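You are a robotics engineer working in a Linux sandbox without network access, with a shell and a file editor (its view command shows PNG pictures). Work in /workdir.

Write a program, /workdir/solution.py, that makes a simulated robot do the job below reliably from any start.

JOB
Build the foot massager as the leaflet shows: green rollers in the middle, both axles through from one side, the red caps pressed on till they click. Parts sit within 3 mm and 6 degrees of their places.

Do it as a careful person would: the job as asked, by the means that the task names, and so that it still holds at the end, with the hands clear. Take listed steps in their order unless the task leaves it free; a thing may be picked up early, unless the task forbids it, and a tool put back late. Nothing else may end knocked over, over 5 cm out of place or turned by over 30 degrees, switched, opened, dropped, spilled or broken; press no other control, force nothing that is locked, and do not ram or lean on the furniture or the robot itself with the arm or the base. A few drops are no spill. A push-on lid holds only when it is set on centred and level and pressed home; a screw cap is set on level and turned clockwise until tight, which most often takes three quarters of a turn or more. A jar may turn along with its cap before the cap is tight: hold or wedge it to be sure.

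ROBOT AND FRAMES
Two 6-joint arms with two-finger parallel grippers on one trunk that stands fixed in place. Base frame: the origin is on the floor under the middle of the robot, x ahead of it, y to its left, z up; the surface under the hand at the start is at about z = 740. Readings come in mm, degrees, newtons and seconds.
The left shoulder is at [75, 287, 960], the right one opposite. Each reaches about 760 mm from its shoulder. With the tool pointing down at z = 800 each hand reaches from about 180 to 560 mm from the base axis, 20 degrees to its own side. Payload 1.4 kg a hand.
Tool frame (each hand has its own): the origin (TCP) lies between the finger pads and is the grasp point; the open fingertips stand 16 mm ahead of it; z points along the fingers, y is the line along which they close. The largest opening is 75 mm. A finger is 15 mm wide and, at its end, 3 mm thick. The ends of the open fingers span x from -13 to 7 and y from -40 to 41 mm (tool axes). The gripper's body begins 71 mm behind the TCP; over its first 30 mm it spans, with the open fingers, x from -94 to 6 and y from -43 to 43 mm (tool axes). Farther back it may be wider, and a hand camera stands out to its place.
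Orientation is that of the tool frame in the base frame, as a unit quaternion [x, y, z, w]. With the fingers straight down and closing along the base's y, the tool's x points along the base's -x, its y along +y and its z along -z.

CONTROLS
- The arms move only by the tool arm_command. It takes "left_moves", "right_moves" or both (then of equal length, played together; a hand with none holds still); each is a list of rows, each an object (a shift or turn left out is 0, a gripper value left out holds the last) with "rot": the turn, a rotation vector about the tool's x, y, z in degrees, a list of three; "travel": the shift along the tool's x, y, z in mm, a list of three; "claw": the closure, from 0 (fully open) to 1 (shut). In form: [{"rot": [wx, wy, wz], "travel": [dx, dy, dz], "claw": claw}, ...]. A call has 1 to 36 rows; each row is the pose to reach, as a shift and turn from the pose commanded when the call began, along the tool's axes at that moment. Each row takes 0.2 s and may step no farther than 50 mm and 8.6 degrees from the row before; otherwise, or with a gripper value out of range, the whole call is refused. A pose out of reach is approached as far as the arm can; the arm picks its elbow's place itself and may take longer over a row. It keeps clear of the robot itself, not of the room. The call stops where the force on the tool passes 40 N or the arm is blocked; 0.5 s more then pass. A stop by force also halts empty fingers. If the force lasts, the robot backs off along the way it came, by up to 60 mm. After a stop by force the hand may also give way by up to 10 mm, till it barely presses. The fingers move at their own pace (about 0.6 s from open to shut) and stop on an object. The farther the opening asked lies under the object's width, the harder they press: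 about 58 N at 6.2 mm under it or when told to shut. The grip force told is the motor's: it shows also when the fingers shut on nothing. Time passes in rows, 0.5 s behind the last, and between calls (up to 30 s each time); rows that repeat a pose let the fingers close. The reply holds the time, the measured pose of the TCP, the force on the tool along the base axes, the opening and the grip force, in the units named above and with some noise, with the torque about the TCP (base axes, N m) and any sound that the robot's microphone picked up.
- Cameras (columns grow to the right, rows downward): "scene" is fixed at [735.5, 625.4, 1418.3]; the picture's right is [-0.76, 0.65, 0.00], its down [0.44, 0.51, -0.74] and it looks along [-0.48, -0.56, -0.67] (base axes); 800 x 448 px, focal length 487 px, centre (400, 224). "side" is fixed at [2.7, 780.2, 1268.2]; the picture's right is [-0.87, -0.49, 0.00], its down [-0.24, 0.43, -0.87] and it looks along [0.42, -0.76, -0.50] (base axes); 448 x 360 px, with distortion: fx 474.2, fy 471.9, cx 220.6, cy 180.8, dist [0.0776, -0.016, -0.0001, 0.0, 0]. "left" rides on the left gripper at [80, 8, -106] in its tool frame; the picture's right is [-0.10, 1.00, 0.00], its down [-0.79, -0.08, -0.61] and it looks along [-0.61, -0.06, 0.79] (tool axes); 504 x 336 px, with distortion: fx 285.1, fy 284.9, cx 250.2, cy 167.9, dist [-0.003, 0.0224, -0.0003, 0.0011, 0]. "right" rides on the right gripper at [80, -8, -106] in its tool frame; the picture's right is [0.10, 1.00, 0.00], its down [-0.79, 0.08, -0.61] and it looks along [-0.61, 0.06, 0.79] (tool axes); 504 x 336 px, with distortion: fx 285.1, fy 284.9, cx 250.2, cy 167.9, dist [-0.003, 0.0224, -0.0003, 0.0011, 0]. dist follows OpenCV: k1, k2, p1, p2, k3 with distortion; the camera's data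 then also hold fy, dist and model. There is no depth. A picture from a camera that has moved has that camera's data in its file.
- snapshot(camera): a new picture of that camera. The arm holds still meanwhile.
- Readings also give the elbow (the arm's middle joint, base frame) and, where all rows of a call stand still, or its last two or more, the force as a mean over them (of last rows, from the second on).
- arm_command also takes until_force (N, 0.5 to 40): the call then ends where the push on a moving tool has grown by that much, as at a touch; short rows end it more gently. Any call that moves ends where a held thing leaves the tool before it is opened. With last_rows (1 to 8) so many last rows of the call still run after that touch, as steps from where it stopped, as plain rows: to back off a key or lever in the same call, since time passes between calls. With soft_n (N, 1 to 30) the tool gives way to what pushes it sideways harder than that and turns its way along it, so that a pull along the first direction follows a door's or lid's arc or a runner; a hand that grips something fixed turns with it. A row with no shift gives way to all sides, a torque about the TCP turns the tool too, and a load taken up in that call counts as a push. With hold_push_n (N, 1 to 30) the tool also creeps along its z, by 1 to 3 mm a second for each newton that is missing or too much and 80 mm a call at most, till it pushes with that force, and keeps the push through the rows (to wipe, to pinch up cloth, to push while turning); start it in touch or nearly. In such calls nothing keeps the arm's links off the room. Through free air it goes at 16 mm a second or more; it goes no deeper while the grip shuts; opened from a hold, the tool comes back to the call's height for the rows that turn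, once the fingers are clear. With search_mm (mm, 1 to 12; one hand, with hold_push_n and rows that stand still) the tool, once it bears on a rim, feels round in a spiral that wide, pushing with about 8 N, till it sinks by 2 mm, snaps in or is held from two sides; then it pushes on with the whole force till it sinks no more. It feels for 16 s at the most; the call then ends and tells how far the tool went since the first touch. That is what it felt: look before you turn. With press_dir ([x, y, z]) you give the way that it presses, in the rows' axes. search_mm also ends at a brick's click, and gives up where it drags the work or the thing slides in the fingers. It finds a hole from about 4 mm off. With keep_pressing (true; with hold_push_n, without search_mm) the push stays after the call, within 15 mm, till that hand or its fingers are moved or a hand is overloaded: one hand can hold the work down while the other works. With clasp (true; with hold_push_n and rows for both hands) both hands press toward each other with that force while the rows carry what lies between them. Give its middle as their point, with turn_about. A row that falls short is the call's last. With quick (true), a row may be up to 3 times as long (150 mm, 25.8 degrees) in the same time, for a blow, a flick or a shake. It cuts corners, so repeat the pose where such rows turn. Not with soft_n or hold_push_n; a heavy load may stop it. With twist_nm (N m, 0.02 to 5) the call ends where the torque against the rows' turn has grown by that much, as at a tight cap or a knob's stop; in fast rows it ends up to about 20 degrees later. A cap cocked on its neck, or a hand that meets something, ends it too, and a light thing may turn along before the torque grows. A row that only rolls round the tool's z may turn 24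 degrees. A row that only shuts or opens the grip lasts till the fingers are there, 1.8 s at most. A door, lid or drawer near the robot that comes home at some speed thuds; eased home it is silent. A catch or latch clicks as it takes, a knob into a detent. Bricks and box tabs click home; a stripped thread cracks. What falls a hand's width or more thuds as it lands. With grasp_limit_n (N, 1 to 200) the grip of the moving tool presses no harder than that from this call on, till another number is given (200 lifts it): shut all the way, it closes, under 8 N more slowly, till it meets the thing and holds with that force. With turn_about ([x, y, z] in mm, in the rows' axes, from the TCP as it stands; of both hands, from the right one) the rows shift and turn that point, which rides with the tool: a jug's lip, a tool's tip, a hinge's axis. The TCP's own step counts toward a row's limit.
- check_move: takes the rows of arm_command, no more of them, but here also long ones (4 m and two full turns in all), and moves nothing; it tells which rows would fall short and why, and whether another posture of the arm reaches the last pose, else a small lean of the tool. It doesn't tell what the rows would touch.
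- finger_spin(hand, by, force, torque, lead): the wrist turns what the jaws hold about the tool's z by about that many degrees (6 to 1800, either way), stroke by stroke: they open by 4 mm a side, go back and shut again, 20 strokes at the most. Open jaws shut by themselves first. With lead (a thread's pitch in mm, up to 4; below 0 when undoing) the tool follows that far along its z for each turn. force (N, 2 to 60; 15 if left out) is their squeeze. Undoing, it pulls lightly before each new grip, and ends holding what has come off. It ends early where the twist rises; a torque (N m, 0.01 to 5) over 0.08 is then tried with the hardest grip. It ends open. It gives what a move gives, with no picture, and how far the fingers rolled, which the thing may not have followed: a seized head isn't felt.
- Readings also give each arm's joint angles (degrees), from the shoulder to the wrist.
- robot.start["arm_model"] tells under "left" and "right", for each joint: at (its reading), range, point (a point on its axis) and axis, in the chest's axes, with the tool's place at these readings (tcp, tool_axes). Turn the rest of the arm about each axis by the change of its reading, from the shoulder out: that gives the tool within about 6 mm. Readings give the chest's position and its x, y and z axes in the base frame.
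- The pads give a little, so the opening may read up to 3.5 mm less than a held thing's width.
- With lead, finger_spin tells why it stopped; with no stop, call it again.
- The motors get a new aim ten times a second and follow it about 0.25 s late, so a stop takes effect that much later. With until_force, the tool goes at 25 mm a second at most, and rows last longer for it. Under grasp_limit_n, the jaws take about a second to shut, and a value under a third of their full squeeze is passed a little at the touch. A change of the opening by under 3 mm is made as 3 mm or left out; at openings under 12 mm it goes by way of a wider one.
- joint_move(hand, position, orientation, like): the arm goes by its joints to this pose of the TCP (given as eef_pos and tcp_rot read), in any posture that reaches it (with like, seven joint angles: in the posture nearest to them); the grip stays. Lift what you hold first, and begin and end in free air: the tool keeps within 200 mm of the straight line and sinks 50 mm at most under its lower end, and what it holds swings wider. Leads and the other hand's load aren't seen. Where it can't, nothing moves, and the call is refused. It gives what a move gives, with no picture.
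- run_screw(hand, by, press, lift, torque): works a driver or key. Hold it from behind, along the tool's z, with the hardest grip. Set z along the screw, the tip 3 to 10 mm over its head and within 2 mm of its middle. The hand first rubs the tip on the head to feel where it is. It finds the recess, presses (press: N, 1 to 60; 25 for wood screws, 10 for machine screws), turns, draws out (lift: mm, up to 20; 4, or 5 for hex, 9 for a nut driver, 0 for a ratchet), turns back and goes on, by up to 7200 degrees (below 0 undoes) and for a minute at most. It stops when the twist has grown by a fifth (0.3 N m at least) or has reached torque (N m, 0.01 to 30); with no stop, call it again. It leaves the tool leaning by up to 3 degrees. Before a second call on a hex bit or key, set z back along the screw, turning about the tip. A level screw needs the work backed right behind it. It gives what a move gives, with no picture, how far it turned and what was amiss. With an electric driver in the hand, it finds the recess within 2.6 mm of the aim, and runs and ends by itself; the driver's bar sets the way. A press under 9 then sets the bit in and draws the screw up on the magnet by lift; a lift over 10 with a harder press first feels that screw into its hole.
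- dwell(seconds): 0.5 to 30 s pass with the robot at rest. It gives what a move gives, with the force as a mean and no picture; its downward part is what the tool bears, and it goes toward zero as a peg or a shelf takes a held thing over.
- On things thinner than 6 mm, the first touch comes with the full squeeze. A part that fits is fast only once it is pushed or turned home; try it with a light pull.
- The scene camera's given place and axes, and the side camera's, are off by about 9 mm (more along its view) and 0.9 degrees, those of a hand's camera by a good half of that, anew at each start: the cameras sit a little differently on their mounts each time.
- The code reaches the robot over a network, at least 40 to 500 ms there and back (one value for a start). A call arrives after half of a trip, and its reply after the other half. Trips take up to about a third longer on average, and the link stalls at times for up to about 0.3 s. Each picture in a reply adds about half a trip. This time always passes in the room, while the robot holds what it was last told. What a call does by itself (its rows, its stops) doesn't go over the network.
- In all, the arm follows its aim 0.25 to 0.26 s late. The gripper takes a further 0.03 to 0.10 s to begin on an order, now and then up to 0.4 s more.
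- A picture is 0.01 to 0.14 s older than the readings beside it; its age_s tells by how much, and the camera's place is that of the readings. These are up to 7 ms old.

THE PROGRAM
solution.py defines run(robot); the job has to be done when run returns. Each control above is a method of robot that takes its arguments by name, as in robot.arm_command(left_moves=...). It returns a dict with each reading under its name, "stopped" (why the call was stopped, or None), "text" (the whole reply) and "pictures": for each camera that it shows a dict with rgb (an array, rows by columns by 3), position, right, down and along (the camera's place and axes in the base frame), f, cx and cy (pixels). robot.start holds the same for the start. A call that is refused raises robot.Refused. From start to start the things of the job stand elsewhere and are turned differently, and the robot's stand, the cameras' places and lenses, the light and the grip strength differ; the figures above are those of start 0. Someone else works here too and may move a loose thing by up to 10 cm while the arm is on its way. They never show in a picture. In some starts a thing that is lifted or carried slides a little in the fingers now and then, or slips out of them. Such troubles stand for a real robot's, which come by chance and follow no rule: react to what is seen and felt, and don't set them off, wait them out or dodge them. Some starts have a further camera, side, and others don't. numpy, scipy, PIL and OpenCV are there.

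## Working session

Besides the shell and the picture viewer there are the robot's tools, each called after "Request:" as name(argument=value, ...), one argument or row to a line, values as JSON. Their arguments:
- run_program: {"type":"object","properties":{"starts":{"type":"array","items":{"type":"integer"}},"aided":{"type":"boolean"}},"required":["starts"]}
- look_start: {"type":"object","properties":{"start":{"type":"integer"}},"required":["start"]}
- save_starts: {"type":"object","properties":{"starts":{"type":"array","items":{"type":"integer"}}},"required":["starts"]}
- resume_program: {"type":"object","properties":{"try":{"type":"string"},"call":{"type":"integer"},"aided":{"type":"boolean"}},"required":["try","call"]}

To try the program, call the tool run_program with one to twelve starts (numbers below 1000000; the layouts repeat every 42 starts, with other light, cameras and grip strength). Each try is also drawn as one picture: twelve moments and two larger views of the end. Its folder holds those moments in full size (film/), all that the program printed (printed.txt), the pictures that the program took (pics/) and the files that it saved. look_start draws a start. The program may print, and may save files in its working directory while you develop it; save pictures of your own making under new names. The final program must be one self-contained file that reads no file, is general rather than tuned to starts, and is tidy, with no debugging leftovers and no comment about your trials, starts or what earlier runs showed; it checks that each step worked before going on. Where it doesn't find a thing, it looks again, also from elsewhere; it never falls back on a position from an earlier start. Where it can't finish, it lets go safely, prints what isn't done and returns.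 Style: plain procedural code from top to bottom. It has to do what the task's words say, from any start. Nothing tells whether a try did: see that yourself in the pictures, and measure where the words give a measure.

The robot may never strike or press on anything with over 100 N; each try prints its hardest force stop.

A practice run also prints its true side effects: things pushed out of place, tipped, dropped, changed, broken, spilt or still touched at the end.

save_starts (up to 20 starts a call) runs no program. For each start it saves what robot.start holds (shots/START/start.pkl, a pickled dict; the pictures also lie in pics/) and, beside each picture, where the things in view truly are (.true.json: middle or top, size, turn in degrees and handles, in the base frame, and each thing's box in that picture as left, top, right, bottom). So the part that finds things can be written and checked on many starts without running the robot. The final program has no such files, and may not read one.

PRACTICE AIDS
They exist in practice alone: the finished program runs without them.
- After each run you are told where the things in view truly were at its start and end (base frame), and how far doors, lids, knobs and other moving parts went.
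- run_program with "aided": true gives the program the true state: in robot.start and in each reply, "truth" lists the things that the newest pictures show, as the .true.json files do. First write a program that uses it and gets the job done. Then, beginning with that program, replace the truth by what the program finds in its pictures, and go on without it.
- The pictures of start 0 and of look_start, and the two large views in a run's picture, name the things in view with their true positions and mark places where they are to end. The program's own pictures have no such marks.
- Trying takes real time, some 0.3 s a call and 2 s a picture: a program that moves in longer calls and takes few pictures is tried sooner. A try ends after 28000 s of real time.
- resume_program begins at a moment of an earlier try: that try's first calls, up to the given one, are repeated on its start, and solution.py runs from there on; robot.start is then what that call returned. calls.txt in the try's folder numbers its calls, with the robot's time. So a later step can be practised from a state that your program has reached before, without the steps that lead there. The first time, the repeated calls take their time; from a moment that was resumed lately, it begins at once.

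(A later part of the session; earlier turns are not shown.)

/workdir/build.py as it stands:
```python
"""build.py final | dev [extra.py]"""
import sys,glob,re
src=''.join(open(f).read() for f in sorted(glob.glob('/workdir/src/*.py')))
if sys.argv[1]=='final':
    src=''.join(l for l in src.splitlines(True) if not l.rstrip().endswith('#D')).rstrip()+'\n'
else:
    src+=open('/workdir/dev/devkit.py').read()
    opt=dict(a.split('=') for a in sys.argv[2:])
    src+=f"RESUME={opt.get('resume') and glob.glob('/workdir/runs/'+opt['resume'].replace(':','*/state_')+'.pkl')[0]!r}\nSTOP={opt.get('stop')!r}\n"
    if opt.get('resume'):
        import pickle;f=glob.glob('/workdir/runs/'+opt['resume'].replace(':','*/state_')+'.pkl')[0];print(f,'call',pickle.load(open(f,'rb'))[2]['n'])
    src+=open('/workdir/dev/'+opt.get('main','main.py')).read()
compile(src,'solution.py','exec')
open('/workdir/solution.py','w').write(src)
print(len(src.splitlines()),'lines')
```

```bash
cd /workdir && ls -la . src dev runs | head -120 && wc -l src/*.py dev/main.py dev/devkit.py build.py
```

```text
.:
total 88
drwxr-xr-x  9 agent agent  4096 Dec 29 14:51 .
drwxr-xr-x 22 root  root   4096 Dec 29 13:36 ..
-rw-r--r--  1 agent agent   860 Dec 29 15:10 build.py
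drwxr-xr-x  2 agent agent  4096 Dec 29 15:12 dev
drwxr-xr-x  2 agent agent  4096 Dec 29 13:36 pics
drwxr-xr-x 15 agent agent  4096 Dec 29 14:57 runs
drwxr-xr-x 47 agent agent  4096 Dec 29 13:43 shots
-rw-r--r--  1 agent agent 42173 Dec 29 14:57 solution.py
drwxr-xr-x  2 agent agent  4096 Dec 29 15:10 src
drwxr-xr-x  3 agent agent  4096 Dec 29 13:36 start0
-rw-r--r--  1 agent agent   780 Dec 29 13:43 tab.py
drwxr-xr-x  2 agent agent  4096 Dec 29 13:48 v

dev:
total 260512
drwxr-xr-x 2 agent agent      4096 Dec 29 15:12 .
drwxr-xr-x 9 agent agent      4096 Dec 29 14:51 ..
-rw-r--r-- 1 agent agent     66513 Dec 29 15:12 _all.py
-rw-r--r-- 1 agent agent      9018 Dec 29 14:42 b_vision_old.py
-rw-r--r-- 1 agent agent      2083 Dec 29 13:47 base0.py
-rw-r--r-- 1 agent agent  34271935 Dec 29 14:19 cal18.pkl
-rw-r--r-- 1 agent agent  34188173 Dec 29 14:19 cal25.pkl
-rw-r--r-- 1 agent agent  34186121 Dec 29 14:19 cal33.pkl
-rw-r--r-- 1 agent agent 102620341 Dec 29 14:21 calall.pkl
-rw-r--r-- 1 agent agent      3581 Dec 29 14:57 devkit.py
-rw-r--r-- 1 agent agent       815 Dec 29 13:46 e1.py
-rw-r--r-- 1 agent agent      1351 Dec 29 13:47 e2.py
-rw-r--r-- 1 agent agent      1059 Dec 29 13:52 e3.py
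-rw-r--r-- 1 agent agent      1771 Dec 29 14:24 e4.py
-rw-r--r-- 1 agent agent       493 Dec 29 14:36 e5.py
-rw-r--r-- 1 agent agent       453 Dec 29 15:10 ed.py
-rw-r--r-- 1 agent agent      2725 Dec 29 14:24 kin0.py
-rw-r--r-- 1 agent agent      1180 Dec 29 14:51 lib.py
-rw-r--r-- 1 agent agent      1166 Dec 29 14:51 m1.py
-rw-r--r-- 1 agent agent       955 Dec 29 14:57 m2.py
-rw-r--r-- 1 agent agent      2225 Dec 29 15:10 main.py
-rw-r--r-- 1 agent agent       976 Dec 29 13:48 mont.py
-rw-r--r-- 1 agent agent    138066 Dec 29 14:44 sight.pkl
-rw-r--r-- 1 agent agent      1522 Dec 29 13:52 t1.pkl
-rw-r--r-- 1 agent agent      1644 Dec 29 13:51 t1.py
-rw-r--r-- 1 agent agent       628 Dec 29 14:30 t10.py
-rw-r--r-- 1 agent agent       781 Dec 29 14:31 t11.py
-rw-r--r-- 1 agent agent      2832 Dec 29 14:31 t12.py
-rw-r--r-- 1 agent agent       564 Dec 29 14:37 t13.py
-rw-r--r-- 1 agent agent       611 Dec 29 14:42 t14.py
-rw-r--r-- 1 agent agent       996 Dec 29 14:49 t15.py
-rw-r--r-- 1 agent agent      1176 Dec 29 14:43 t16.py
-rw-r--r-- 1 agent agent      1938 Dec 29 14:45 t17.py
-rw-r--r-- 1 agent agent      2491 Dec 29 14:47 t18.py
-rw-r--r-- 1 agent agent      1067 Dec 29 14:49 t19.py
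-rw-r--r-- 1 agent agent       699 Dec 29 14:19 t2.py
-rw-r--r-- 1 agent agent      2147 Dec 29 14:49 t20.py
-rw-r--r-- 1 agent agent       935 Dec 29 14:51 t21.py
-rw-r--r-- 1 agent agent       917 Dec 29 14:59 t22.py
-rw-r--r-- 1 agent agent      1099 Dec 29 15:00 t23.py
-rw-r--r-- 1 agent agent       122 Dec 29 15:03 t24.py
-rw-r--r-- 1 agent agent       960 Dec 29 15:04 t25.py
-rw-r--r-- 1 agent agent       778 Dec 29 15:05 t26.py
-rw-r--r-- 1 agent agent       687 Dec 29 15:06 t27.py
-rw-r--r-- 1 agent agent      1179 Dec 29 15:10 t28.py
-rw-r--r-- 1 agent agent       799 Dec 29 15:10 t29.py
-rw-r--r-- 1 agent agent      1788 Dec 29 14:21 t3.py
-rw-r--r-- 1 agent agent      2136 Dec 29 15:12 t30.py
-rw-r--r-- 1 agent agent      1394 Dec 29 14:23 t4.py
-rw-r--r-- 1 agent agent      1585 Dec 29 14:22 t5.py
-rw-r--r-- 1 agent agent      1011 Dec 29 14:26 t6.py
-rw-r--r-- 1 agent agent      1476 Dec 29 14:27 t7.py
-rw-r--r-- 1 agent agent       776 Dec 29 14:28 t8.py
-rw-r--r-- 1 agent agent       723 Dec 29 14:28 t9.py
-rw-r--r-- 1 agent agent  61067164 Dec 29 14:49 v25.pkl
-rw-r--r-- 1 agent agent      5051 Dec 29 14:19 vis0.py

runs:
total 60
drwxr-xr-x 15 agent agent 4096 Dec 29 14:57 .
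drwxr-xr-x  9 agent agent 4096 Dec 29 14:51 ..
drwxr-xr-x  3 agent agent 4096 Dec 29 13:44 004_start3
drwxr-xr-x  4 agent agent 4096 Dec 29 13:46 005_start27
drwxr-xr-x  4 agent agent 4096 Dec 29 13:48 006_start27
drwxr-xr-x  4 agent agent 4096 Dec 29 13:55 007_start18
drwxr-xr-x  4 agent agent 4096 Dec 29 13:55 007_start25
drwxr-xr-x  4 agent agent 4096 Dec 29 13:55 007_start33
drwxr-xr-x  4 agent agent 4096 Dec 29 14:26 008_start25
drwxr-xr-x  4 agent agent 4096 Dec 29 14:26 008_start33
drwxr-xr-x  4 agent agent 4096 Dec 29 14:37 009_start0
drwxr-xr-x  4 agent agent 4096 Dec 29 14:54 010_start0
drwxr-xr-x  4 agent agent 4096 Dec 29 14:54 010_start2
drwxr-xr-x  4 agent agent 4096 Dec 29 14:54 010_start20
drwxr-xr-x  4 agent agent 4096 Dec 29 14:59 011_start20

src:
total 88
drwxr-xr-x 2 agent agent  4096 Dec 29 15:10 .
drwxr-xr-x 9 agent agent  4096 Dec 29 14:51 ..
-rw-r--r-- 1 agent agent  7024 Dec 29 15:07 a_geom.py
-rw-r--r-- 1 agent agent  3844 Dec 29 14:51 b_shapes.py
-rw-r--r-- 1 agent agent 11776 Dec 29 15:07 c_vision.py
-rw-r--r-- 1 agent agent  3605 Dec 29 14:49 d_calibration.py
-rw-r--r-- 1 agent agent  8854 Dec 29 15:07 e_motion.py
-rw-r--r-- 1 agent agent  6104 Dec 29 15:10 f_survey.py
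-rw-r--r-- 1 agent agent  5508 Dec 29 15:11 g_parts.py
-rw-r--r-- 1 agent agent  9123 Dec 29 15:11 h_frame.py
-rw-r--r-- 1 agent agent  4962 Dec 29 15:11 i_handling.py
-rw-r--r-- 1 agent agent  2132 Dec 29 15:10 j_steps.py
  211 src/a_geom.py
   79 src/b_shapes.py
  234 src/c_vision.py
   71 src/d_calibration.py
  212 src/e_motion.py
  142 src/f_survey.py
  112 src/g_parts.py
  182 src/h_frame.py
  112 src/i_handling.py
   48 src/j_steps.py
   45 dev/main.py
   58 dev/devkit.py
   15 build.py
 1521 total
```

```bash
cd /workdir && cat src/a_geom.py src/b_shapes.py
```

```text
"""Assemble the foot massager with two soft arms, guided by the hand cameras.

Lengths are in mm and angles in degrees. Poses are 4x4 matrices in the base frame, and
every part has its axis along its own x.
"""
import itertools

import cv2
import numpy as np
from numpy.linalg import inv, norm
from scipy import ndimage
from scipy.spatial import ConvexHull
from scipy.spatial.transform import Rotation

HANDS = ("left", "right")
SIDE = {"left": 1, "right": -1}
OTHER = {"left": "right", "right": "left"}
JOINTS = [0, 1, 3, 4, 5, 6]
RAD = np.pi / 180

arms = {}       # per hand: model, readings, commanded pose and calibration
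world = {}      # the robot and what is known of the table and the things on it


class Mishap(Exception):
    """A step went wrong."""


# ---------------------------------------------------------------- poses

def pose(rotation=np.eye(3), position=(0, 0, 0)):
    m = np.eye(4)
    m[:3, :3] = rotation
    m[:3, 3] = position
    return m


def shift(x=0.0, y=0.0, z=0.0):
    return pose(position=(x, y, z))


def turn(x=0.0, y=0.0, z=0.0):
    return pose(cv2.Rodrigues(np.array([x, y, z], float) * RAD)[0])


def to_pose(step):
    """Pose from a shift and a rotation vector."""
    return pose(turn(*step[3:])[:3, :3], step[:3])


def to_step(m):
    return np.r_[m[:3, 3], Rotation.from_matrix(m[:3, :3]).as_rotvec(degrees=True)]


def apply(m, points):
    return np.asarray(points, float) @ m[:3, :3].T + m[:3, 3]


def flat(x, y, z, yaw):
    return shift(x, y, z) @ turn(z=yaw)


def yaw_of(m):
    return np.arctan2(m[1, 0], m[0, 0]) / RAD


def wrap(angle, period=360):
    return (angle + period / 2) % period - period / 2


def between(a, b, share):
    step = to_step(inv(a) @ b)
    return a @ to_pose(step * share)


def gap_between(a, b):
    """Distance and angle from one pose to another."""
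    step = to_step(inv(a) @ b)
    return norm(step[:3]), norm(step[3:])


def level(m):
    """The pose turned about its own x until its y is horizontal and its z points up."""
    across = np.cross((0, 0, 1), m[:3, 0])
    if norm(across) < 0.1:
        return m
    across /= norm(across)
    return pose(np.column_stack([m[:3, 0], across, np.cross(m[:3, 0], across)]), m[:3, 3])


def downward(heading=0.0, pitch=0.0, lean=0.0):
    """Fingers down, camera looking along heading; pitch tips the fingers that way."""
    return turn(z=heading) @ turn(x=lean) @ turn(y=-pitch) @ turn(y=180)


# ---------------------------------------------------------------- kinematics

BACKLASH = 0.16     # of the first joint, either way


def cross_matrix(v):
    return np.array([[0, -v[2], v[1]], [v[2], 0, -v[0]], [-v[1], v[0], 0]])


def set_up_arm(hand, start):
    model = start["arm_model"][hand]
    chest = np.array(start["chest position"], float)
    axes = np.array(model["axis"], float)[JOINTS]
    axes /= norm(axes, axis=1, keepdims=True)
    points = np.array(model["point"], float)[JOINTS] + chest
    twists = np.zeros((6, 4, 4))
    for twist, axis, point in zip(twists, axes, points):
        twist[:3, :3] = cross_matrix(axis)
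        twist[:3, 3] = np.cross(point, axis)
    home = pose(Rotation.from_matrix(np.array(model["tool_axes"]).T).as_matrix(),
                np.array(model["tcp"]) + chest)
    arms[hand] = dict(axes=axes, points=points, twists=twists, squares=twists @ twists, home=home,
                      at=np.array(model["at"], float)[JOINTS],
                      limits=np.array(model["range"], float)[JOINTS],
                      mount=inv(home) @ given_camera(start["pictures"][hand]), command=home,
                      zero=np.zeros(6), mount_error=np.zeros(6), base_error=np.zeros(6), base=np.eye(4),
                      droop=np.zeros(6), play=np.zeros(6), claw=0.0, held=None, parked=False)
    arms[hand].update(q=arms[hand]["at"].copy(), aim=arms[hand]["at"].copy())


def given_camera(picture):
    axes = np.array([picture["right"], picture["down"], picture["along"]], float).T
    return pose(Rotation.from_matrix(axes).as_matrix(), picture["position"])


def chain(hand, q, base=np.eye(4)):
    """Tool pose at the joint angles q, with each joint's axis and a point on it."""
    arm = arms[hand]
    angle = ((q - arm["at"]) * RAD)[:, None, None]
    links = np.eye(4) + np.sin(angle) * arm["twists"] + (1 - np.cos(angle)) * arm["squares"]
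    links[0] = base @ links[0]
    for i in range(1, 6):
        links[i] = links[i - 1] @ links[i]
    axes = np.einsum("nij,nj->ni", links[:, :3, :3], arm["axes"])
    points = np.einsum("nij,nj->ni", links[:, :3, :3], arm["points"]) + links[:, :3, 3]
    return links[5] @ arm["home"], axes, points


def forward(hand, q):
    return chain(hand, q)[0]


def jacobian(axes, points, at):
    """Shift of the point `at` and turn, per degree of each joint."""
    return np.vstack([np.cross(axes, at - points).T * RAD, axes.T])


def inverse(hand, goal, seed):
    """Joint angles near seed that give the pose, or None."""
    q = np.array(seed, float)
    for _ in range(25):
        now, axes, points = chain(hand, q)
        error = np.r_[goal[:3, 3] - now[:3, 3],
                      cv2.Rodrigues(goal[:3, :3] @ now[:3, :3].T)[0].ravel() / RAD]
        if abs(error).max() < 0.01:
            return q
        step = np.linalg.lstsq(jacobian(axes, points, now[:3, 3]), error, rcond=1e-5)[0]
        q += step / max(1, abs(step).max() / 25)
    return None


def joints_for(hand, goal, seed=None):
    """Joint readings at which the tool truly has this pose, or None if out of reach."""
    arm = arms[hand]
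    goal = inv(arm["base"]) @ goal
    if seed is None:
        way = goal[:3, 3] - arm["points"][0]
        swing = np.arctan2(way[1], way[0]) / RAD
        heading = np.arctan2(-goal[0, 1], goal[1, 1]) / RAD
        seed = np.array([swing * arm["axes"][0, 2], 35, 90, 55, 90,
                         wrap(heading - swing) * np.sign(arm["axes"][5, 2])])
    q = inverse(hand, goal, seed + arm["zero"])
    if q is None or joint_room(hand, q - arm["zero"]) < 2.5:
        return None
    return q - arm["zero"]


def joint_room(hand, q):
    """Degrees to the nearest joint stop or to a stretched elbow."""
    limits = arms[hand]["limits"]
    return min((q - limits[:, 0]).min(), (limits[:, 1] - q).min(), q[2] - 40)


def tool(hand, q=None):
    """Where the tool truly is."""
    arm = arms[hand]
    return arm["base"] @ forward(hand, (arm["q"] if q is None else q) + arm["zero"])


def mount(hand):
    return arms[hand]["mount"] @ to_pose(arms[hand]["mount_error"])


def note(reply):
    """Keep the readings of a reply."""
    for hand in HANDS:
        arm = arms[hand]
        q = np.array(reply[hand + "_joint angles"], float)[JOINTS]
        now, axes, points = chain(hand, q)
        q += np.linalg.pinv(jacobian(axes, points, now[:3, 3])[:3]) @ (reply[hand + "_eef_pos"] - now[:3, 3])
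        arm["play"][0] = np.clip(arm["q"][0] - q[0], -BACKLASH, BACKLASH)
        arm["q"] = q + arm["play"]
        arm["gap"] = reply[hand + "_finger_gap"]
    return reply


# ---------------------------------------------------------------- shapes

DARK, TABLE, GREY, WOOD, BROWN, RED, GREEN = range(7)

TABLE_Z = 740.0
CHEEK_IN, CHEEK_OUT, CHEEK_TOP = 62.0, 76.0, 54.0    # the frame, from its middle on the table
ROW, BORE = 33.0, 36.0                               # the axle holes, sideways and upward
ROLLER_RADIUS, ROLLER_LENGTH = 22.0, 39.0
KNOB = 11.0                                          # radius of a cap and of an axle's head
CAP_LENGTH = 21.0
HEAD_LENGTH, SHAFT_LENGTH = 20.0, 168.0              # an axle's origin is under its head


def solid(points):
    """A convex body as its corners and its face planes."""
    hull = ConvexHull(np.array(points, float))
    return hull.points[hull.vertices], np.unique(hull.equations.round(4), axis=0)


def box(xs, ys, zs):
    return solid(list(itertools.product(xs, ys, zs)))


def lathe(*profile):
    """A convex body turned about x from pairs of x and radius."""
    angles = np.arange(0, 360, 15) * RAD
    return solid([(x, r * np.cos(a), r * np.sin(a)) for x, r in profile for a in angles])


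def cheek(side):
    profile = ((68.6, 3.0), (68.6, 39.8), (65.1, 47.9), (55.7, 52.7))
    ball = [1.3 * np.array(way) / norm(way) for way in itertools.product((-1, 0, 1), repeat=3) if any(way)]
    return solid([np.array([side * x, s * y, z]) + way for x in (CHEEK_IN + 1.3, CHEEK_OUT - 1.3)
                  for y, z in profile for s in (1, -1) for way in ball])


def make_shape(solids, inside, outside, rough):
    """Convex bodies with the colours within and around them and the scatter of their edges in pixels."""
    return dict(solids=solids, inside=inside, outside=outside, rough=rough)


FLOOR = box((-CHEEK_IN, CHEEK_IN), (-68.2, 68.2), (3.8, 7.4))
SLATS = solid([(x, s * y, z) for x in (-CHEEK_IN, CHEEK_IN) for s in (1, -1) for y, z in ((52, 21.4), (55, 17))])
FRAME = make_shape([cheek(1), cheek(-1), FLOOR, SLATS], [WOOD], [TABLE], 0.4)
CHEEKS = dict(FRAME, solids=FRAME["solids"][:2])

FINGER_WAIST = [(5.4, 7.5, -11.5), (5.4, 1.2, -11.5), (-42.2, 1.7, -24.5)]
FINGER = [solid(FINGER_WAIST + [(-7.0, -0.2, 14.2), (4.2, 0.3, 16.5), (5.2, 2.7, 16.0)]),
          solid(FINGER_WAIST + [(5.7, 22.2, -47.3), (7, 24, -67), (5.5, 2.5, -67), (-80, 4, -67)])]
PALM = make_shape([box((-94, 7), (-62, 62), (-130, -63))], [], [], 0)

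SHAPES = {
    "brown": make_shape([lathe((-19.4, 19), (-16, 20.6), (16, 20.6), (19.4, 19))],
                        [BROWN], [TABLE, GREY, WOOD, RED, GREEN], 1.2),
    "green": make_shape([lathe((-19.4, 20), (19.4, 20))], [GREEN], [TABLE, GREY, WOOD, BROWN, RED], 1.0),
    "cap": make_shape([lathe((-10.2, 8.2), (-7.7, 10.7), (10.2, 10.7))], [RED], [TABLE, GREY, WOOD, BROWN, GREEN], 0.5),
    "axle": make_shape([lathe((-HEAD_LENGTH, 8.2), (-17.5, 10.7), (0, 10.7)),
                        lathe((0, 3.9), (SHAFT_LENGTH - 7, 3.7), (SHAFT_LENGTH, 1.3))],
                       [GREY, DARK], [TABLE, WOOD, BROWN, RED, GREEN], 0.5)}


def fingers(gap):
    """Both fingers at an opening, in the tool's frame."""
    solids = [solid((corners + [0, gap / 2, 0]) * [1, s, 1]) for corners, _ in FINGER for s in (1, -1)]
    return make_shape(solids, [GREY, DARK], [TABLE, WOOD, BROWN, RED, GREEN], 0.4)


def hand_points(gap):
    """Points on the fingers, the palm and the camera, in the tool's frame."""
    points = []
    for z in (16, 12, 6, 0, -7, -14, -22, -32, -44, -56):
        slant = np.interp(z, [-67, -24.5, 14.2, 16], [-80, -42, -7, -3])
        thick = np.interp(z, [-67, -47, -11.5, 16], [24, 22, 7.5, 3])
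        points += [(x, s * (gap / 2 + y), z) for x in np.linspace(slant, 5.5, 5) for y in (0, thick) for s in (1, -1)]
    points += itertools.product((-94, -44, 7), (-62, 0, 62), (-63, -130))
    points += itertools.product((65, 108), (-32, 32), (-135, -90))
    return np.array(points, float)
```

```bash
cd /workdir && cat src/c_vision.py src/d_calibration.py src/e_motion.py
```

```text
# ---------------------------------------------------------------- pictures

def prepare(hand, given):
    """Balance a picture on the blue of the table and sort its pixels by colour."""
    arm = arms[hand]
    rgb = np.asarray(given["rgb"], np.float32)
    smooth = cv2.GaussianBlur(rgb, (0, 0), 0.9) + 2
    red, blue = np.log(smooth[..., 0] / smooth[..., 1]), np.log(smooth[..., 2] / smooth[..., 1])
    lit = smooth[..., 1] > 45
    if "cast" in arm:
        table = lit & (np.hypot(red - arm["cast"][0], blue - arm["cast"][1]) < 0.08)
    else:
        table = lit & (blue - red > np.percentile((blue - red)[lit], 96) - 0.1)
    if "cast" not in arm or table.mean() > 0.15:
        found = np.array([np.median(red[table]), np.median(blue[table]), np.median(smooth[..., 1][table])])
        arm["cast"] = 0.7 * arm.get("cast", found) + 0.3 * found
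    red_cast, blue_cast = arm["cast"][0] + 0.19, arm["cast"][1] - 0.18
    red, blue = red - red_cast, blue - blue_cast
    label = np.full(red.shape, GREY, np.uint8)
    label[(blue - red > 0.2) & (blue > 0.05)] = TABLE
    label[(red - blue > 0.3) & (red > 0.05)] = WOOD
    label[(red > 0.12 - 0.52 * blue) & (red > 0.24) & (blue < -0.05)] = BROWN
    label[red > 0.58 - 0.25 * blue] = RED
    label[(red < -0.16) & (blue < -0.22)] = GREEN
    label[smooth.max(axis=2) < 18] = DARK
    q = inverse(hand, given_camera(given) @ inv(arm["mount"]), arm["q"])
    return aim(dict(hand=hand, label=label, q=arm["q"] if q is None else q + arm["play"],
                    fingers=fingers(arm["gap"]),
                    rgb=rgb * np.exp([-red_cast, 0, -blue_cast]).astype(np.float32),
                    light=smooth[..., 1] / np.float32(arm["cast"][2]),
                    focus=np.array([given["f"], given.get("fy", given["f"])]),
                    centre=np.array([given["cx"], given["cy"]]), dist=np.array(given.get("dist", np.zeros(5)))))


def aim(view):
    """Work out from the present calibration where a picture was taken."""
    view["tool"] = tool(view["hand"], view["q"])
    view["camera"] = view["tool"] @ mount(view["hand"])
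    view["eye"] = inv(view["camera"])
    return view


def mask_gripper(view):
    """Mark the hand's own fingers, whose glossy faces mirror the table."""
    own = area(view, view["tool"], view["fingers"]) | area(view, view["tool"], PALM)
    view["label"][(cv2.erode(own, np.ones((3, 3), np.uint8)) > 0) & (view["label"] == TABLE)] = GREY
    view["gripper"] = cv2.dilate(own, np.ones((9, 9), np.uint8)) > 0
    return view


def snap(hand):
    return mask_gripper(prepare(hand, world["robot"].snapshot(camera=hand)["pictures"][hand]))


def pixels(view, points):
    points = apply(view["eye"], points)
    depth = np.maximum(points[..., 2], 5.0)
    x, y = points[..., 0] / depth, points[..., 1] / depth
    k1, k2, p1, p2, k3 = view["dist"]
    r = np.minimum(x * x + y * y, 1.5)
    scale = 1 + r * (k1 + r * (k2 + r * k3))
    return np.stack([x * scale + 2 * p1 * x * y + p2 * (r + 2 * x * x),
                     y * scale + p1 * (r + 2 * y * y) + 2 * p2 * x * y], -1) * view["focus"] + view["centre"]


def lookup(image, uv, outside=0):
    """Values of an image at the nearest pixels."""
    column, row = np.round(uv[..., 0]).astype(int), np.round(uv[..., 1]).astype(int)
    inside = (column >= 0) & (column < image.shape[1]) & (row >= 0) & (row < image.shape[0])
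    return np.where(inside, image[row * inside, column * inside], outside)


def area(view, place, shape):
    """The pixels that a shape covers."""
    covered = np.zeros(view["label"].shape, np.uint8)
    for corners, _ in shape["solids"]:
        uv = np.round(np.clip(pixels(view, apply(place, corners)), -9999, 9999)).astype(np.int32)
        cv2.fillConvexPoly(covered, cv2.convexHull(uv), 1)
    return covered


def hidden(view, points, blockers):
    """Which points lie behind one of the posed shapes."""
    behind = np.zeros(len(points), bool)
    for place, shape in blockers:
        origin = apply(inv(place), view["camera"][:3, 3])
        rays = apply(inv(place), points) - origin
        for _, planes in shape["solids"]:
            rate = rays @ planes[:, :3].T + 1e-9
            crossing = (1.2 - planes[:, :3] @ origin - planes[:, 3]) / rate
            behind |= np.where(rate < 0, crossing, 0).max(1) < np.where(rate > 0, crossing, 1).min(1)
    return behind


# ---------------------------------------------------------------- fitting outlines

NUDGES = np.array([to_pose(0.01 * row) for row in np.vstack([np.zeros(6), np.eye(6)])])
VIEW_ERROR = np.diag(np.square([0.7, 0.7, 0.7, 0.15, 0.15, 0.15]))


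def outline(view, place, shape, blockers=()):
    """The visible points of a shape's outline, in its own frame, with their normals in the picture."""
    hulls = []
    for corners, _ in shape["solids"]:
        uv = pixels(view, apply(place, corners))
        order = cv2.convexHull(uv.astype(np.float32), returnPoints=False)[:, 0]
        edge = np.roll(uv[order], -1, 0) - uv[order]
        length = np.maximum(norm(edge, axis=1), 1e-6)
        hulls.append((corners[order], uv[order], length, edge[:, ::-1] * [1, -1] / length[:, None]))
    points, normals = [], []
    for i, (corners, _, length, normal) in enumerate(hulls):
        ends = np.cumsum(length)
        along = np.arange(0, ends[-1], max(3.0, ends[-1] / 400))
        k = np.searchsorted(ends, along)
        share = ((ends[k] - along) / length[k])[:, None]
        point = corners[k] * share + np.roll(corners, -1, 0)[k] * (1 - share)
        beyond = pixels(view, apply(place, point)) + 2 * normal[k]
        keep = np.ones(len(k), bool)
        for j, (_, uv, _, out) in enumerate(hulls):
            if j != i:
                keep &= (beyond @ out.T - (uv * out).sum(1)).max(1) > 1
        points.append(point[keep])
        normals.append(normal[k][keep])
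    points, normals = np.concatenate(points), np.concatenate(normals)
    placed = apply(place, points)
    keep = ~hidden(view, placed, blockers) & (lookup(view["light"], pixels(view, placed)) > 0)
    return points[keep], normals[keep]


def find_edges(view, uv, normals, shape, reach):
    """Along each normal, the offset of the nearest change from an inside to an outside colour."""
    steps = np.arange(-reach - 4, reach + 4.1, 0.5)
    lines = (uv[:, None] + steps[:, None] * normals[:, None]).astype(np.float32)
    label = lookup(view["label"], lines, 255)
    count = len(steps) - 16
    within, without = np.isin(label, shape["inside"]), np.isin(label, shape["outside"])
    votes = np.minimum(sum(within[:, i:i + count].astype(int) for i in range(1, 6)),
                       sum(without[:, i:i + count].astype(int) for i in range(11, 16)))
    sharp = sum(within[:, i:i + count].astype(int) + without[:, 16 - i:16 - i + count] for i in range(1, 8))
    score = np.where(votes >= 4, sharp - 4 * abs(steps[8:-8]) / reach, -9)
    best = score.argmax(1)
    rows = np.arange(len(uv))
    colour = cv2.remap(view["rgb"], lines[..., 0], lines[..., 1], cv2.INTER_LINEAR)
    window = colour[rows[:, None], best[:, None] + np.arange(2, 15)]
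    window = window - 0.85 * window.mean(2, keepdims=True)
    first, last = window[:, :2].mean(1, keepdims=True), window[:, -2:].mean(1, keepdims=True)
    share = ((window - last) * (first - last)).sum(2) / (((first - last) ** 2).sum(2) + 1e-6)
    offset = steps[best + 3] - 0.25 + 0.5 * np.clip(share[:, 1:-1], -0.2, 1.2).sum(1)
    return np.where(score[rows, best] > -9, offset, np.nan)


def clearance(points, bodies):
    """Roughly the least distance from these points to the posed shapes."""
    least = 50.0
    for place, shape in bodies:
        local = apply(inv(place), points)
        for corners, planes in shape["solids"]:
            near = local[((local > corners.min(0) - least) & (local < corners.max(0) + least)).all(1)]
            least = (near @ planes[:, :3].T + planes[:, 3]).max(1).min(initial=max(least, 0))
            if least <= 0:
                return 0.0
    return least


def gripper_of(view):
    return [(view["tool"], view["fingers"]), (view["tool"], PALM)]


def fit(view, place, shape, spread, reaches, blockers=None):
    """Move a shape until its outline lies on the picture's edges.

    spread says how far it may move along and about its own axes, reaches how many pixels away
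    edges are sought in each round. Gives the pose, the number of outline points that lie on an
    edge, their share beside those that the colours contradict and the pose's information matrix.
    """
    blockers = gripper_of(view) if blockers is None else blockers
    prior, stiff = place, np.diag(1 / np.square(spread))
    for reach in reaches:
        points, normals = outline(view, place, shape, blockers)
        uv = pixels(view, apply(place, points))
        offset = find_edges(view, uv, normals, shape, reach) if len(points) else np.array([])
        seen = ~np.isnan(offset)
        wrong = (np.isin(lookup(view["label"], uv - 3 * normals), shape["outside"])
                 | np.isin(lookup(view["label"], uv + 4 * normals), shape["inside"]))
        if seen.sum() < 6:
            return dict(place=prior, agree=0, share=0.0, information=np.zeros((6, 6)))
        points, normals = points[seen], normals[seen]
        target = (uv[seen] * normals).sum(1) + offset[seen]
        scale = max(shape["rough"], reach / 5)
        for _ in range(4):
            nudged = place @ NUDGES
            now = (pixels(view, points @ nudged[:, :3, :3].transpose(0, 2, 1) + nudged[:, None, :3, 3]) * normals).sum(2)
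            slope, error = (now[1:] - now[0]) / 0.01, target - now[0]
            weight = 1 / (1 + (error / scale) ** 2) / (2.5 * scale) ** 2
            information = (slope * weight) @ slope.T
            pull = slope @ (error * weight) - stiff @ to_step(inv(prior) @ place)
            place = place @ to_pose(np.linalg.solve(information + stiff, pull))
    near = abs(error) < 2 * scale
    wrong[seen] = ~near
    return dict(place=place, agree=near.sum(), share=near.sum() / (near.sum() + wrong.sum()), information=information)


def fuse(place, spread, fits):
    """Join fits that began at the same pose, allowing for an error in each camera's place."""
    stiff = np.diag(1 / np.square(spread))
    total, pull = stiff.copy(), np.zeros(6)
    for found in fits:
        soften = inv(np.eye(6) + found["information"] @ VIEW_ERROR)
        total += soften @ found["information"]
        pull += soften @ (found["information"] + stiff) @ to_step(inv(place) @ found["place"])
    return place @ to_pose(np.linalg.solve(total, pull))


def slide(view, place, shape, reach):
    """Shift a shape, at its height, to where it covers its own colour best. Also gives a score."""
    body = area(view, place, shape)
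    if body.sum() < 20:
        return place, -np.inf
    rim = cv2.dilate(body, np.ones((11, 11), np.uint8)) - body
    x, y, width, height = cv2.boundingRect(body + rim)
    own = (np.isin(view["label"], shape["inside"]) & ~view["gripper"]).astype(np.float32)
    foreign = (np.isin(view["label"], shape["outside"]) & ~view["gripper"]).astype(np.float32)
    score = 0
    for image, stencil in ((0.5 * own - foreign, body), (0.5 * (foreign - own), rim)):
        image = np.pad(image, reach)[y:y + height + 2 * reach, x:x + width + 2 * reach]
        score = score + cv2.matchTemplate(image, stencil[y:y + height, x:x + width].astype(np.float32), cv2.TM_CCORR)
    row, column = np.unravel_index(score.argmax(), score.shape)
    ray = apply(view["eye"], place[:3, 3])
    ray[:2] += (np.array([column, row]) - reach) / view["focus"] * ray[2]
    ray = view["camera"][:3, :3] @ ray
    origin = view["camera"][:3, 3]
    return pose(place[:3, :3], origin + ray * (place[2, 3] - origin[2]) / ray[2]), score.max() / body.sum()


# ---------------------------------------------------------------- calibration

ZERO_SPREAD = np.array([1.0, 1.0, 1.0, 3.0, 3.0, 3.0])
MOUNT_SPREAD = np.array([3.5, 3.5, 6.5, 0.35, 0.35, 0.35])
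BASE_SPREAD = np.array([7.0, 7.0, 3.0, 0.4, 0.5, 0.01])


def sight_fingers(view):
    """Find from the fingers' outline how the camera sits on its hand."""
    arm = arms[view["hand"]]
    found = fit(view, view["tool"], view["fingers"], [5, 5, 5, 0.5, 0.5, 0.5], [30, 20, 12, 8, 5, 3, 3, 2],
                [(view["tool"] @ shift(z=11), PALM)])
    if found["agree"] >= 60:
        arm["mount_error"] = to_step(inv(arm["mount"]) @ inv(found["place"]) @ view["camera"])
        world["sightings"].append(dict(view=view, stand=None, seen=view["eye"] @ found["place"],
                                       information=found["information"]))
    return mask_gripper(aim(view))


def sight_frame(view, found):
    """Keep a fit of the frame for the calibration."""
    soften = inv(np.eye(6) + found["information"] @ VIEW_ERROR)
    world["sightings"].append(dict(view=view, stand=len(world["stands"]) - 1, seen=view["eye"] @ found["place"],
                                   information=soften @ found["information"]))


def on_table(x, y, yaw):
    return flat(x, y, TABLE_Z, yaw)


def calibrate():
    """Solve for each arm's joint zeros, camera mount and base, and for the places where the frame stood."""
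    stands = world["stands"]
    keys = ("zero", "mount_error", "base_error")
    spread = np.r_[np.tile(np.r_[ZERO_SPREAD, MOUNT_SPREAD, BASE_SPREAD], 2), np.full(3 * len(stands), 1e3)]
    for _ in range(4):
        total = np.diag(spread ** -2.0)
        pull = -np.concatenate([arms[hand][key] for hand in HANDS for key in keys] + [np.zeros(3)] * len(stands))
        pull /= spread ** 2
        for sighting in world["sightings"]:
            view, stand = sighting["view"], sighting["stand"]
            arm, first = arms[view["hand"]], 18 * HANDS.index(view["hand"])
            now, axes, points = chain(view["hand"], view["q"] + arm["zero"], arm["base"])
            camera = now @ mount(view["hand"])
            seen = camera @ sighting["seen"]
            slope = np.zeros((6, len(spread)))
            slope[:3, first + 6:first + 9] = camera[:3, :3]
            slope[:, first + 9:first + 12] = jacobian(camera[:3, :3].T, camera[:3, 3], seen[:3, 3])
            if stand is not None:
                slope[:, first:first + 6] = jacobian(axes, points, seen[:3, 3])
                slope[:3, first + 12:first + 15] = np.eye(3)
                slope[:, first + 15:first + 18] = jacobian(np.eye(3), points[0], seen[:3, 3])
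                slope[[0, 1, 5], 36 + 3 * stand + np.arange(3)] = -1
            slope = np.kron(np.eye(2), seen[:3, :3].T) @ slope
            error = to_step(inv(seen) @ (now if stand is None else on_table(*stands[stand])))
            sighting["misfit"] = error @ sighting["information"] @ error
            weight = sighting["information"] / (1 + sighting["misfit"] / 40)
            total += slope.T @ weight @ slope
            pull += slope.T @ weight @ error
        step = np.linalg.solve(total, pull)
        for arm, parts in zip(map(arms.get, HANDS), step[:36].reshape(2, 3, 6)):
            for key, part in zip(keys, parts):
                arm[key] += part
            arm["base"] = shift(*arm["points"][0]) @ to_pose(arm["base_error"]) @ shift(*-arm["points"][0])
        for stand, part in zip(stands, step[36:].reshape(-1, 3)):
            stand += part
    for view in world["views"]:
        aim(view)
    world["frame"] = on_table(*stands[-1])


# ---------------------------------------------------------------- moving

FRICTION = np.array([0.43, 0.7, 0.5, 0.35, 0.38, 0.38])     # degrees by which a joint trails its command
STIFFNESS = np.array([1.3, 1.25, 1.25, 0.3, 0.3, 0.3])      # N m for each further degree
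CLEAR_HEIGHT = TABLE_Z + 72                                 # above everything but the leaflet


def command(aims, hold=0):
    """Play commanded joint angles, given per hand in lists of one length. False if cut short."""
    tracks = {hand: [arms[hand]["command"]] for hand in aims}
    for angles in zip(*aims.values()):
        legs = {hand: (tracks[hand][-1], forward(hand, q)) for hand, q in zip(aims, angles)}
        count = int(max(max(np.divide(gap_between(*leg), (45, 7))) for leg in legs.values())) + 1
        for hand, leg in legs.items():
            tracks[hand] += [between(*leg, (i + 1) / count) for i in range(count)]
    tracks = {hand: track[1:] + track[-1:] * hold for hand, track in tracks.items()}
    while any(tracks.values()):
        steps = {hand: [to_step(inv(arms[hand]["command"]) @ goal) for goal in track[:36]]
                 for hand, track in tracks.items()}
        count = min(len(list(itertools.takewhile(lambda step: norm(step[3:]) < 120, each))) for each in steps.values())
        moves = {hand + "_moves": [dict(travel=step[:3].tolist(), rot=step[3:].tolist(), claw=arms[hand]["claw"])
                                   for step in each[:count]] for hand, each in steps.items()}
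        reply = note(world["robot"].arm_command(**moves))
        world["heard"] += reply["text"]
        halted = reply["stopped"] or "out of reach" in reply["text"]
        if halted: say("HALT", reply["stopped"], [l for l in reply["text"].split("\n") if "reach" in l])  #D
        for hand in aims:
            arm = arms[hand]
            arm["aim"] = arm["q"] + arm["droop"] if halted else aims[hand][-1]
            arm["command"] = forward(hand, arm["aim"]) if halted else tracks[hand][count - 1]
            tracks[hand] = tracks[hand][count:]
        if halted:
            return False
    return True


def led(hand, path):
    """Commands for a path of joint angles, each joint led by its friction."""
    arm = arms[hand]
    aims, way, passed = [], np.zeros(6), arm["q"].copy()
    for q in path:
        moving = abs(q - passed) > 0.08
        way[moving] = np.sign(q - passed)[moving]
        passed[moving] = q[moving]
        aims.append(q + arm["droop"] + FRICTION * way)
    return aims, way


def follow(hand, path, touching=False):
    """Go along a path of joint angles, and learn from a free move how far each joint droops."""
    arm = arms[hand]
    aims, way = led(hand, path)
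    before = arm["q"]
    done = command({hand: aims}, hold=1)
    if done and not touching:
        short = path[-1] - arm["q"]
        arm["droop"] += 0.3 * np.clip(short, -1.5, 1.5) * (abs(arm["q"] - before) > 1)
    trace(hand, path, aims, way, before, touching)  #D
    return done


def eased(count):
    share = np.arange(1, count + 1) / count
    return share * share * (3 - 2 * share)


def line(hand, q, goal, pace):
    """Joint angles along a straight line from q to a pose, about pace mm apart."""
    start = tool(hand, q)
    path = []
    for share in eased(int(max(np.divide(gap_between(start, goal), (pace, 4.5)))) + 2):
        q = joints_for(hand, between(start, goal, share), q)
        if q is None:
            raise Mishap("a place is out of reach")
        path.append(q)
    return path


def move(hand, goal, pace=10, touching=False):
    return follow(hand, line(hand, arms[hand]["q"], goal, pace), touching)


def miss(hand, goal, points):
    """How far the farthest of these points of the tool is from where the goal wants it."""
    return norm(apply(tool(hand), points) - apply(goal, points), axis=-1).max()


def nudged(hand, goal):
    """The command for a pose close by. A joint that goes on keeps the lead that it has needed so far."""
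    arm = arms[hand]
    target = line(hand, arm["q"], goal, 50)[-1]
    way = np.sign(target - arm["q"]) * (abs(target - arm["q"]) > 0.04)
    lead = arm["aim"] - arm["droop"] - arm["q"]
    return target + arm["droop"] + np.where(way == 0, lead, way * np.clip(way * lead, 0.7 * FRICTION, FRICTION + 1.5))


def nudge(hand, goal):
    before = arms[hand]["q"]  #D
    done = command({hand: [nudged(hand, goal)]}, hold=1)
    trace(hand, [joints_for(hand, goal, before)], [arms[hand]["aim"]], np.zeros(6), before, None)  #D
    return done


def settle(hand, goal, tolerance=1.0, points=((0, 0, 0),)):
    """Correct what friction and droop have left of a move."""
    errors = [miss(hand, goal, points)]  #D
    for _ in range(7):
        if miss(hand, goal, points) < tolerance:
            break
        nudge(hand, goal)
        errors += [miss(hand, goal, points)]  #D
    say("settle", hand, np.array(errors))  #D


def creep(hand, goal, step=8, lag=5):
    """Go straight to a pose in short, corrected steps. False if something holds the hand up by lag mm."""
    start = tool(hand)
    count = int(gap_between(start, goal)[0] / step) + 1
    for i in range(count):
        place = between(start, goal, (i + 1) / count)
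        if not nudge(hand, place) or miss(hand, place, [(0, 0, 0)]) > lag:
            say("creep held up", i, count, tool(hand)[:3, 3] - place[:3, 3])  #D
            return False
        say("   creep", tool(hand)[:3, 3] - place[:3, 3])  #D
    return True


def set_gap(hand, gap):
    arm = arms[hand]
    arm["claw"] = float(1 - gap / 75)
    note(world["robot"].arm_command(**{hand + "_moves": [dict(claw=arm["claw"])]}))


def swept(hand, gap=75):
    """Points on the hand and on what it holds, in the tool's frame."""
    held = arms[hand]["held"]
    if held is None:
        return hand_points(gap)
    return np.vstack([hand_points(gap)] + [apply(held["grip"], corners[::3]) for corners, _ in held["shape"]["solids"]])


def aloft(points, height=CLEAR_HEIGHT):
    return points[:, 2].min() >= height and clear_of_leaflet(points)


def raised(hand, place):
    """The pose above this one at which the hand is clear of the things on the table."""
    return shift(z=max(0.0, CLEAR_HEIGHT + 6 - apply(place, swept(hand))[:, 2].min())) @ place


def swing(hand, start, end):
    """Joint angles from start to end, the shoulder drawn back on the way as far as needed."""
    points = swept(hand)
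    shares = eased(int(max(abs(end - start).max() / 5, gap_between(tool(hand, start), tool(hand, end))[0] / 30)) + 2)
    floor = min(CLEAR_HEIGHT, *(apply(tool(hand, q), points)[:, 2].min() for q in (start, end))) - 6
    for back in range(0, 36, 5):
        path = [start + (end - start) * share - np.eye(6)[1] * back * np.sin(np.pi * share) for share in shares]
        if all(aloft(apply(tool(hand, q), points), floor) for q in path[1:-1]):
            return path
    raise Mishap("there is no free way for the " + hand + " hand")


def travel(hand, goal):
    """Go up, across and down to a pose."""
    arm = arms[hand]
    path = [arm["q"]]
    up, over = raised(hand, tool(hand)), raised(hand, goal)
    if gap_between(up, tool(hand))[0] > 8:
        path += line(hand, path[-1], up, 15)
    end = joints_for(hand, over)
    if end is None:
        raise Mishap("a place is out of reach")
    path += swing(hand, path[-1], end)
    if over[2, 3] > goal[2, 3]:
        path += line(hand, end, goal, 12)
    arm["parked"] = False
    if not follow(hand, path[1:]):
        raise Mishap("the " + hand + " hand was stopped on its way")


def park(hand):
    if not arms[hand]["parked"]:
        travel(hand, shift(270, SIDE[hand] * 330, 920) @ downward())
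        arms[hand]["parked"] = True


def bearing(hand, point):
    """The direction from a hand's shoulder to a point."""
    way = np.asarray(point)[:2] - arms[hand]["points"][0, :2]
    return np.arctan2(way[1], way[0]) / RAD


DETOURS = sorted(itertools.product((0, 20, -20, 45, -45), (0, 12, -12, 24, -24, 36), (0, 15, -15, 30, -30), (1, 0.85)),
                 key=lambda d: np.square([d[0] / 15, d[1] / 12, d[2] / 12, (1 - d[3]) * 10]).sum())


def look(hand, target, heading, tilt, distance, off_axis=25):
    """A picture of a point, seen at tilt from above toward heading or as nearly so as the arm can.

    The point is seen off_axis degrees from the fingers' direction; under 35 they cannot hide it.
    """
    ray = np.array([-np.sin(off_axis * RAD), 0, np.cos(off_axis * RAD)])
    points = swept(hand)
    for swerve, tip, lean, scale in DETOURS:
        place = (shift(*target) @ downward(heading + swerve, tilt + tip - off_axis, lean)
                 @ shift(*-(mount(hand)[:3, 3] + ray * distance * scale)))
        if aloft(apply(place, points)) and joints_for(hand, place) is not None:
            travel(hand, place)
            return snap(hand)
    return None
```

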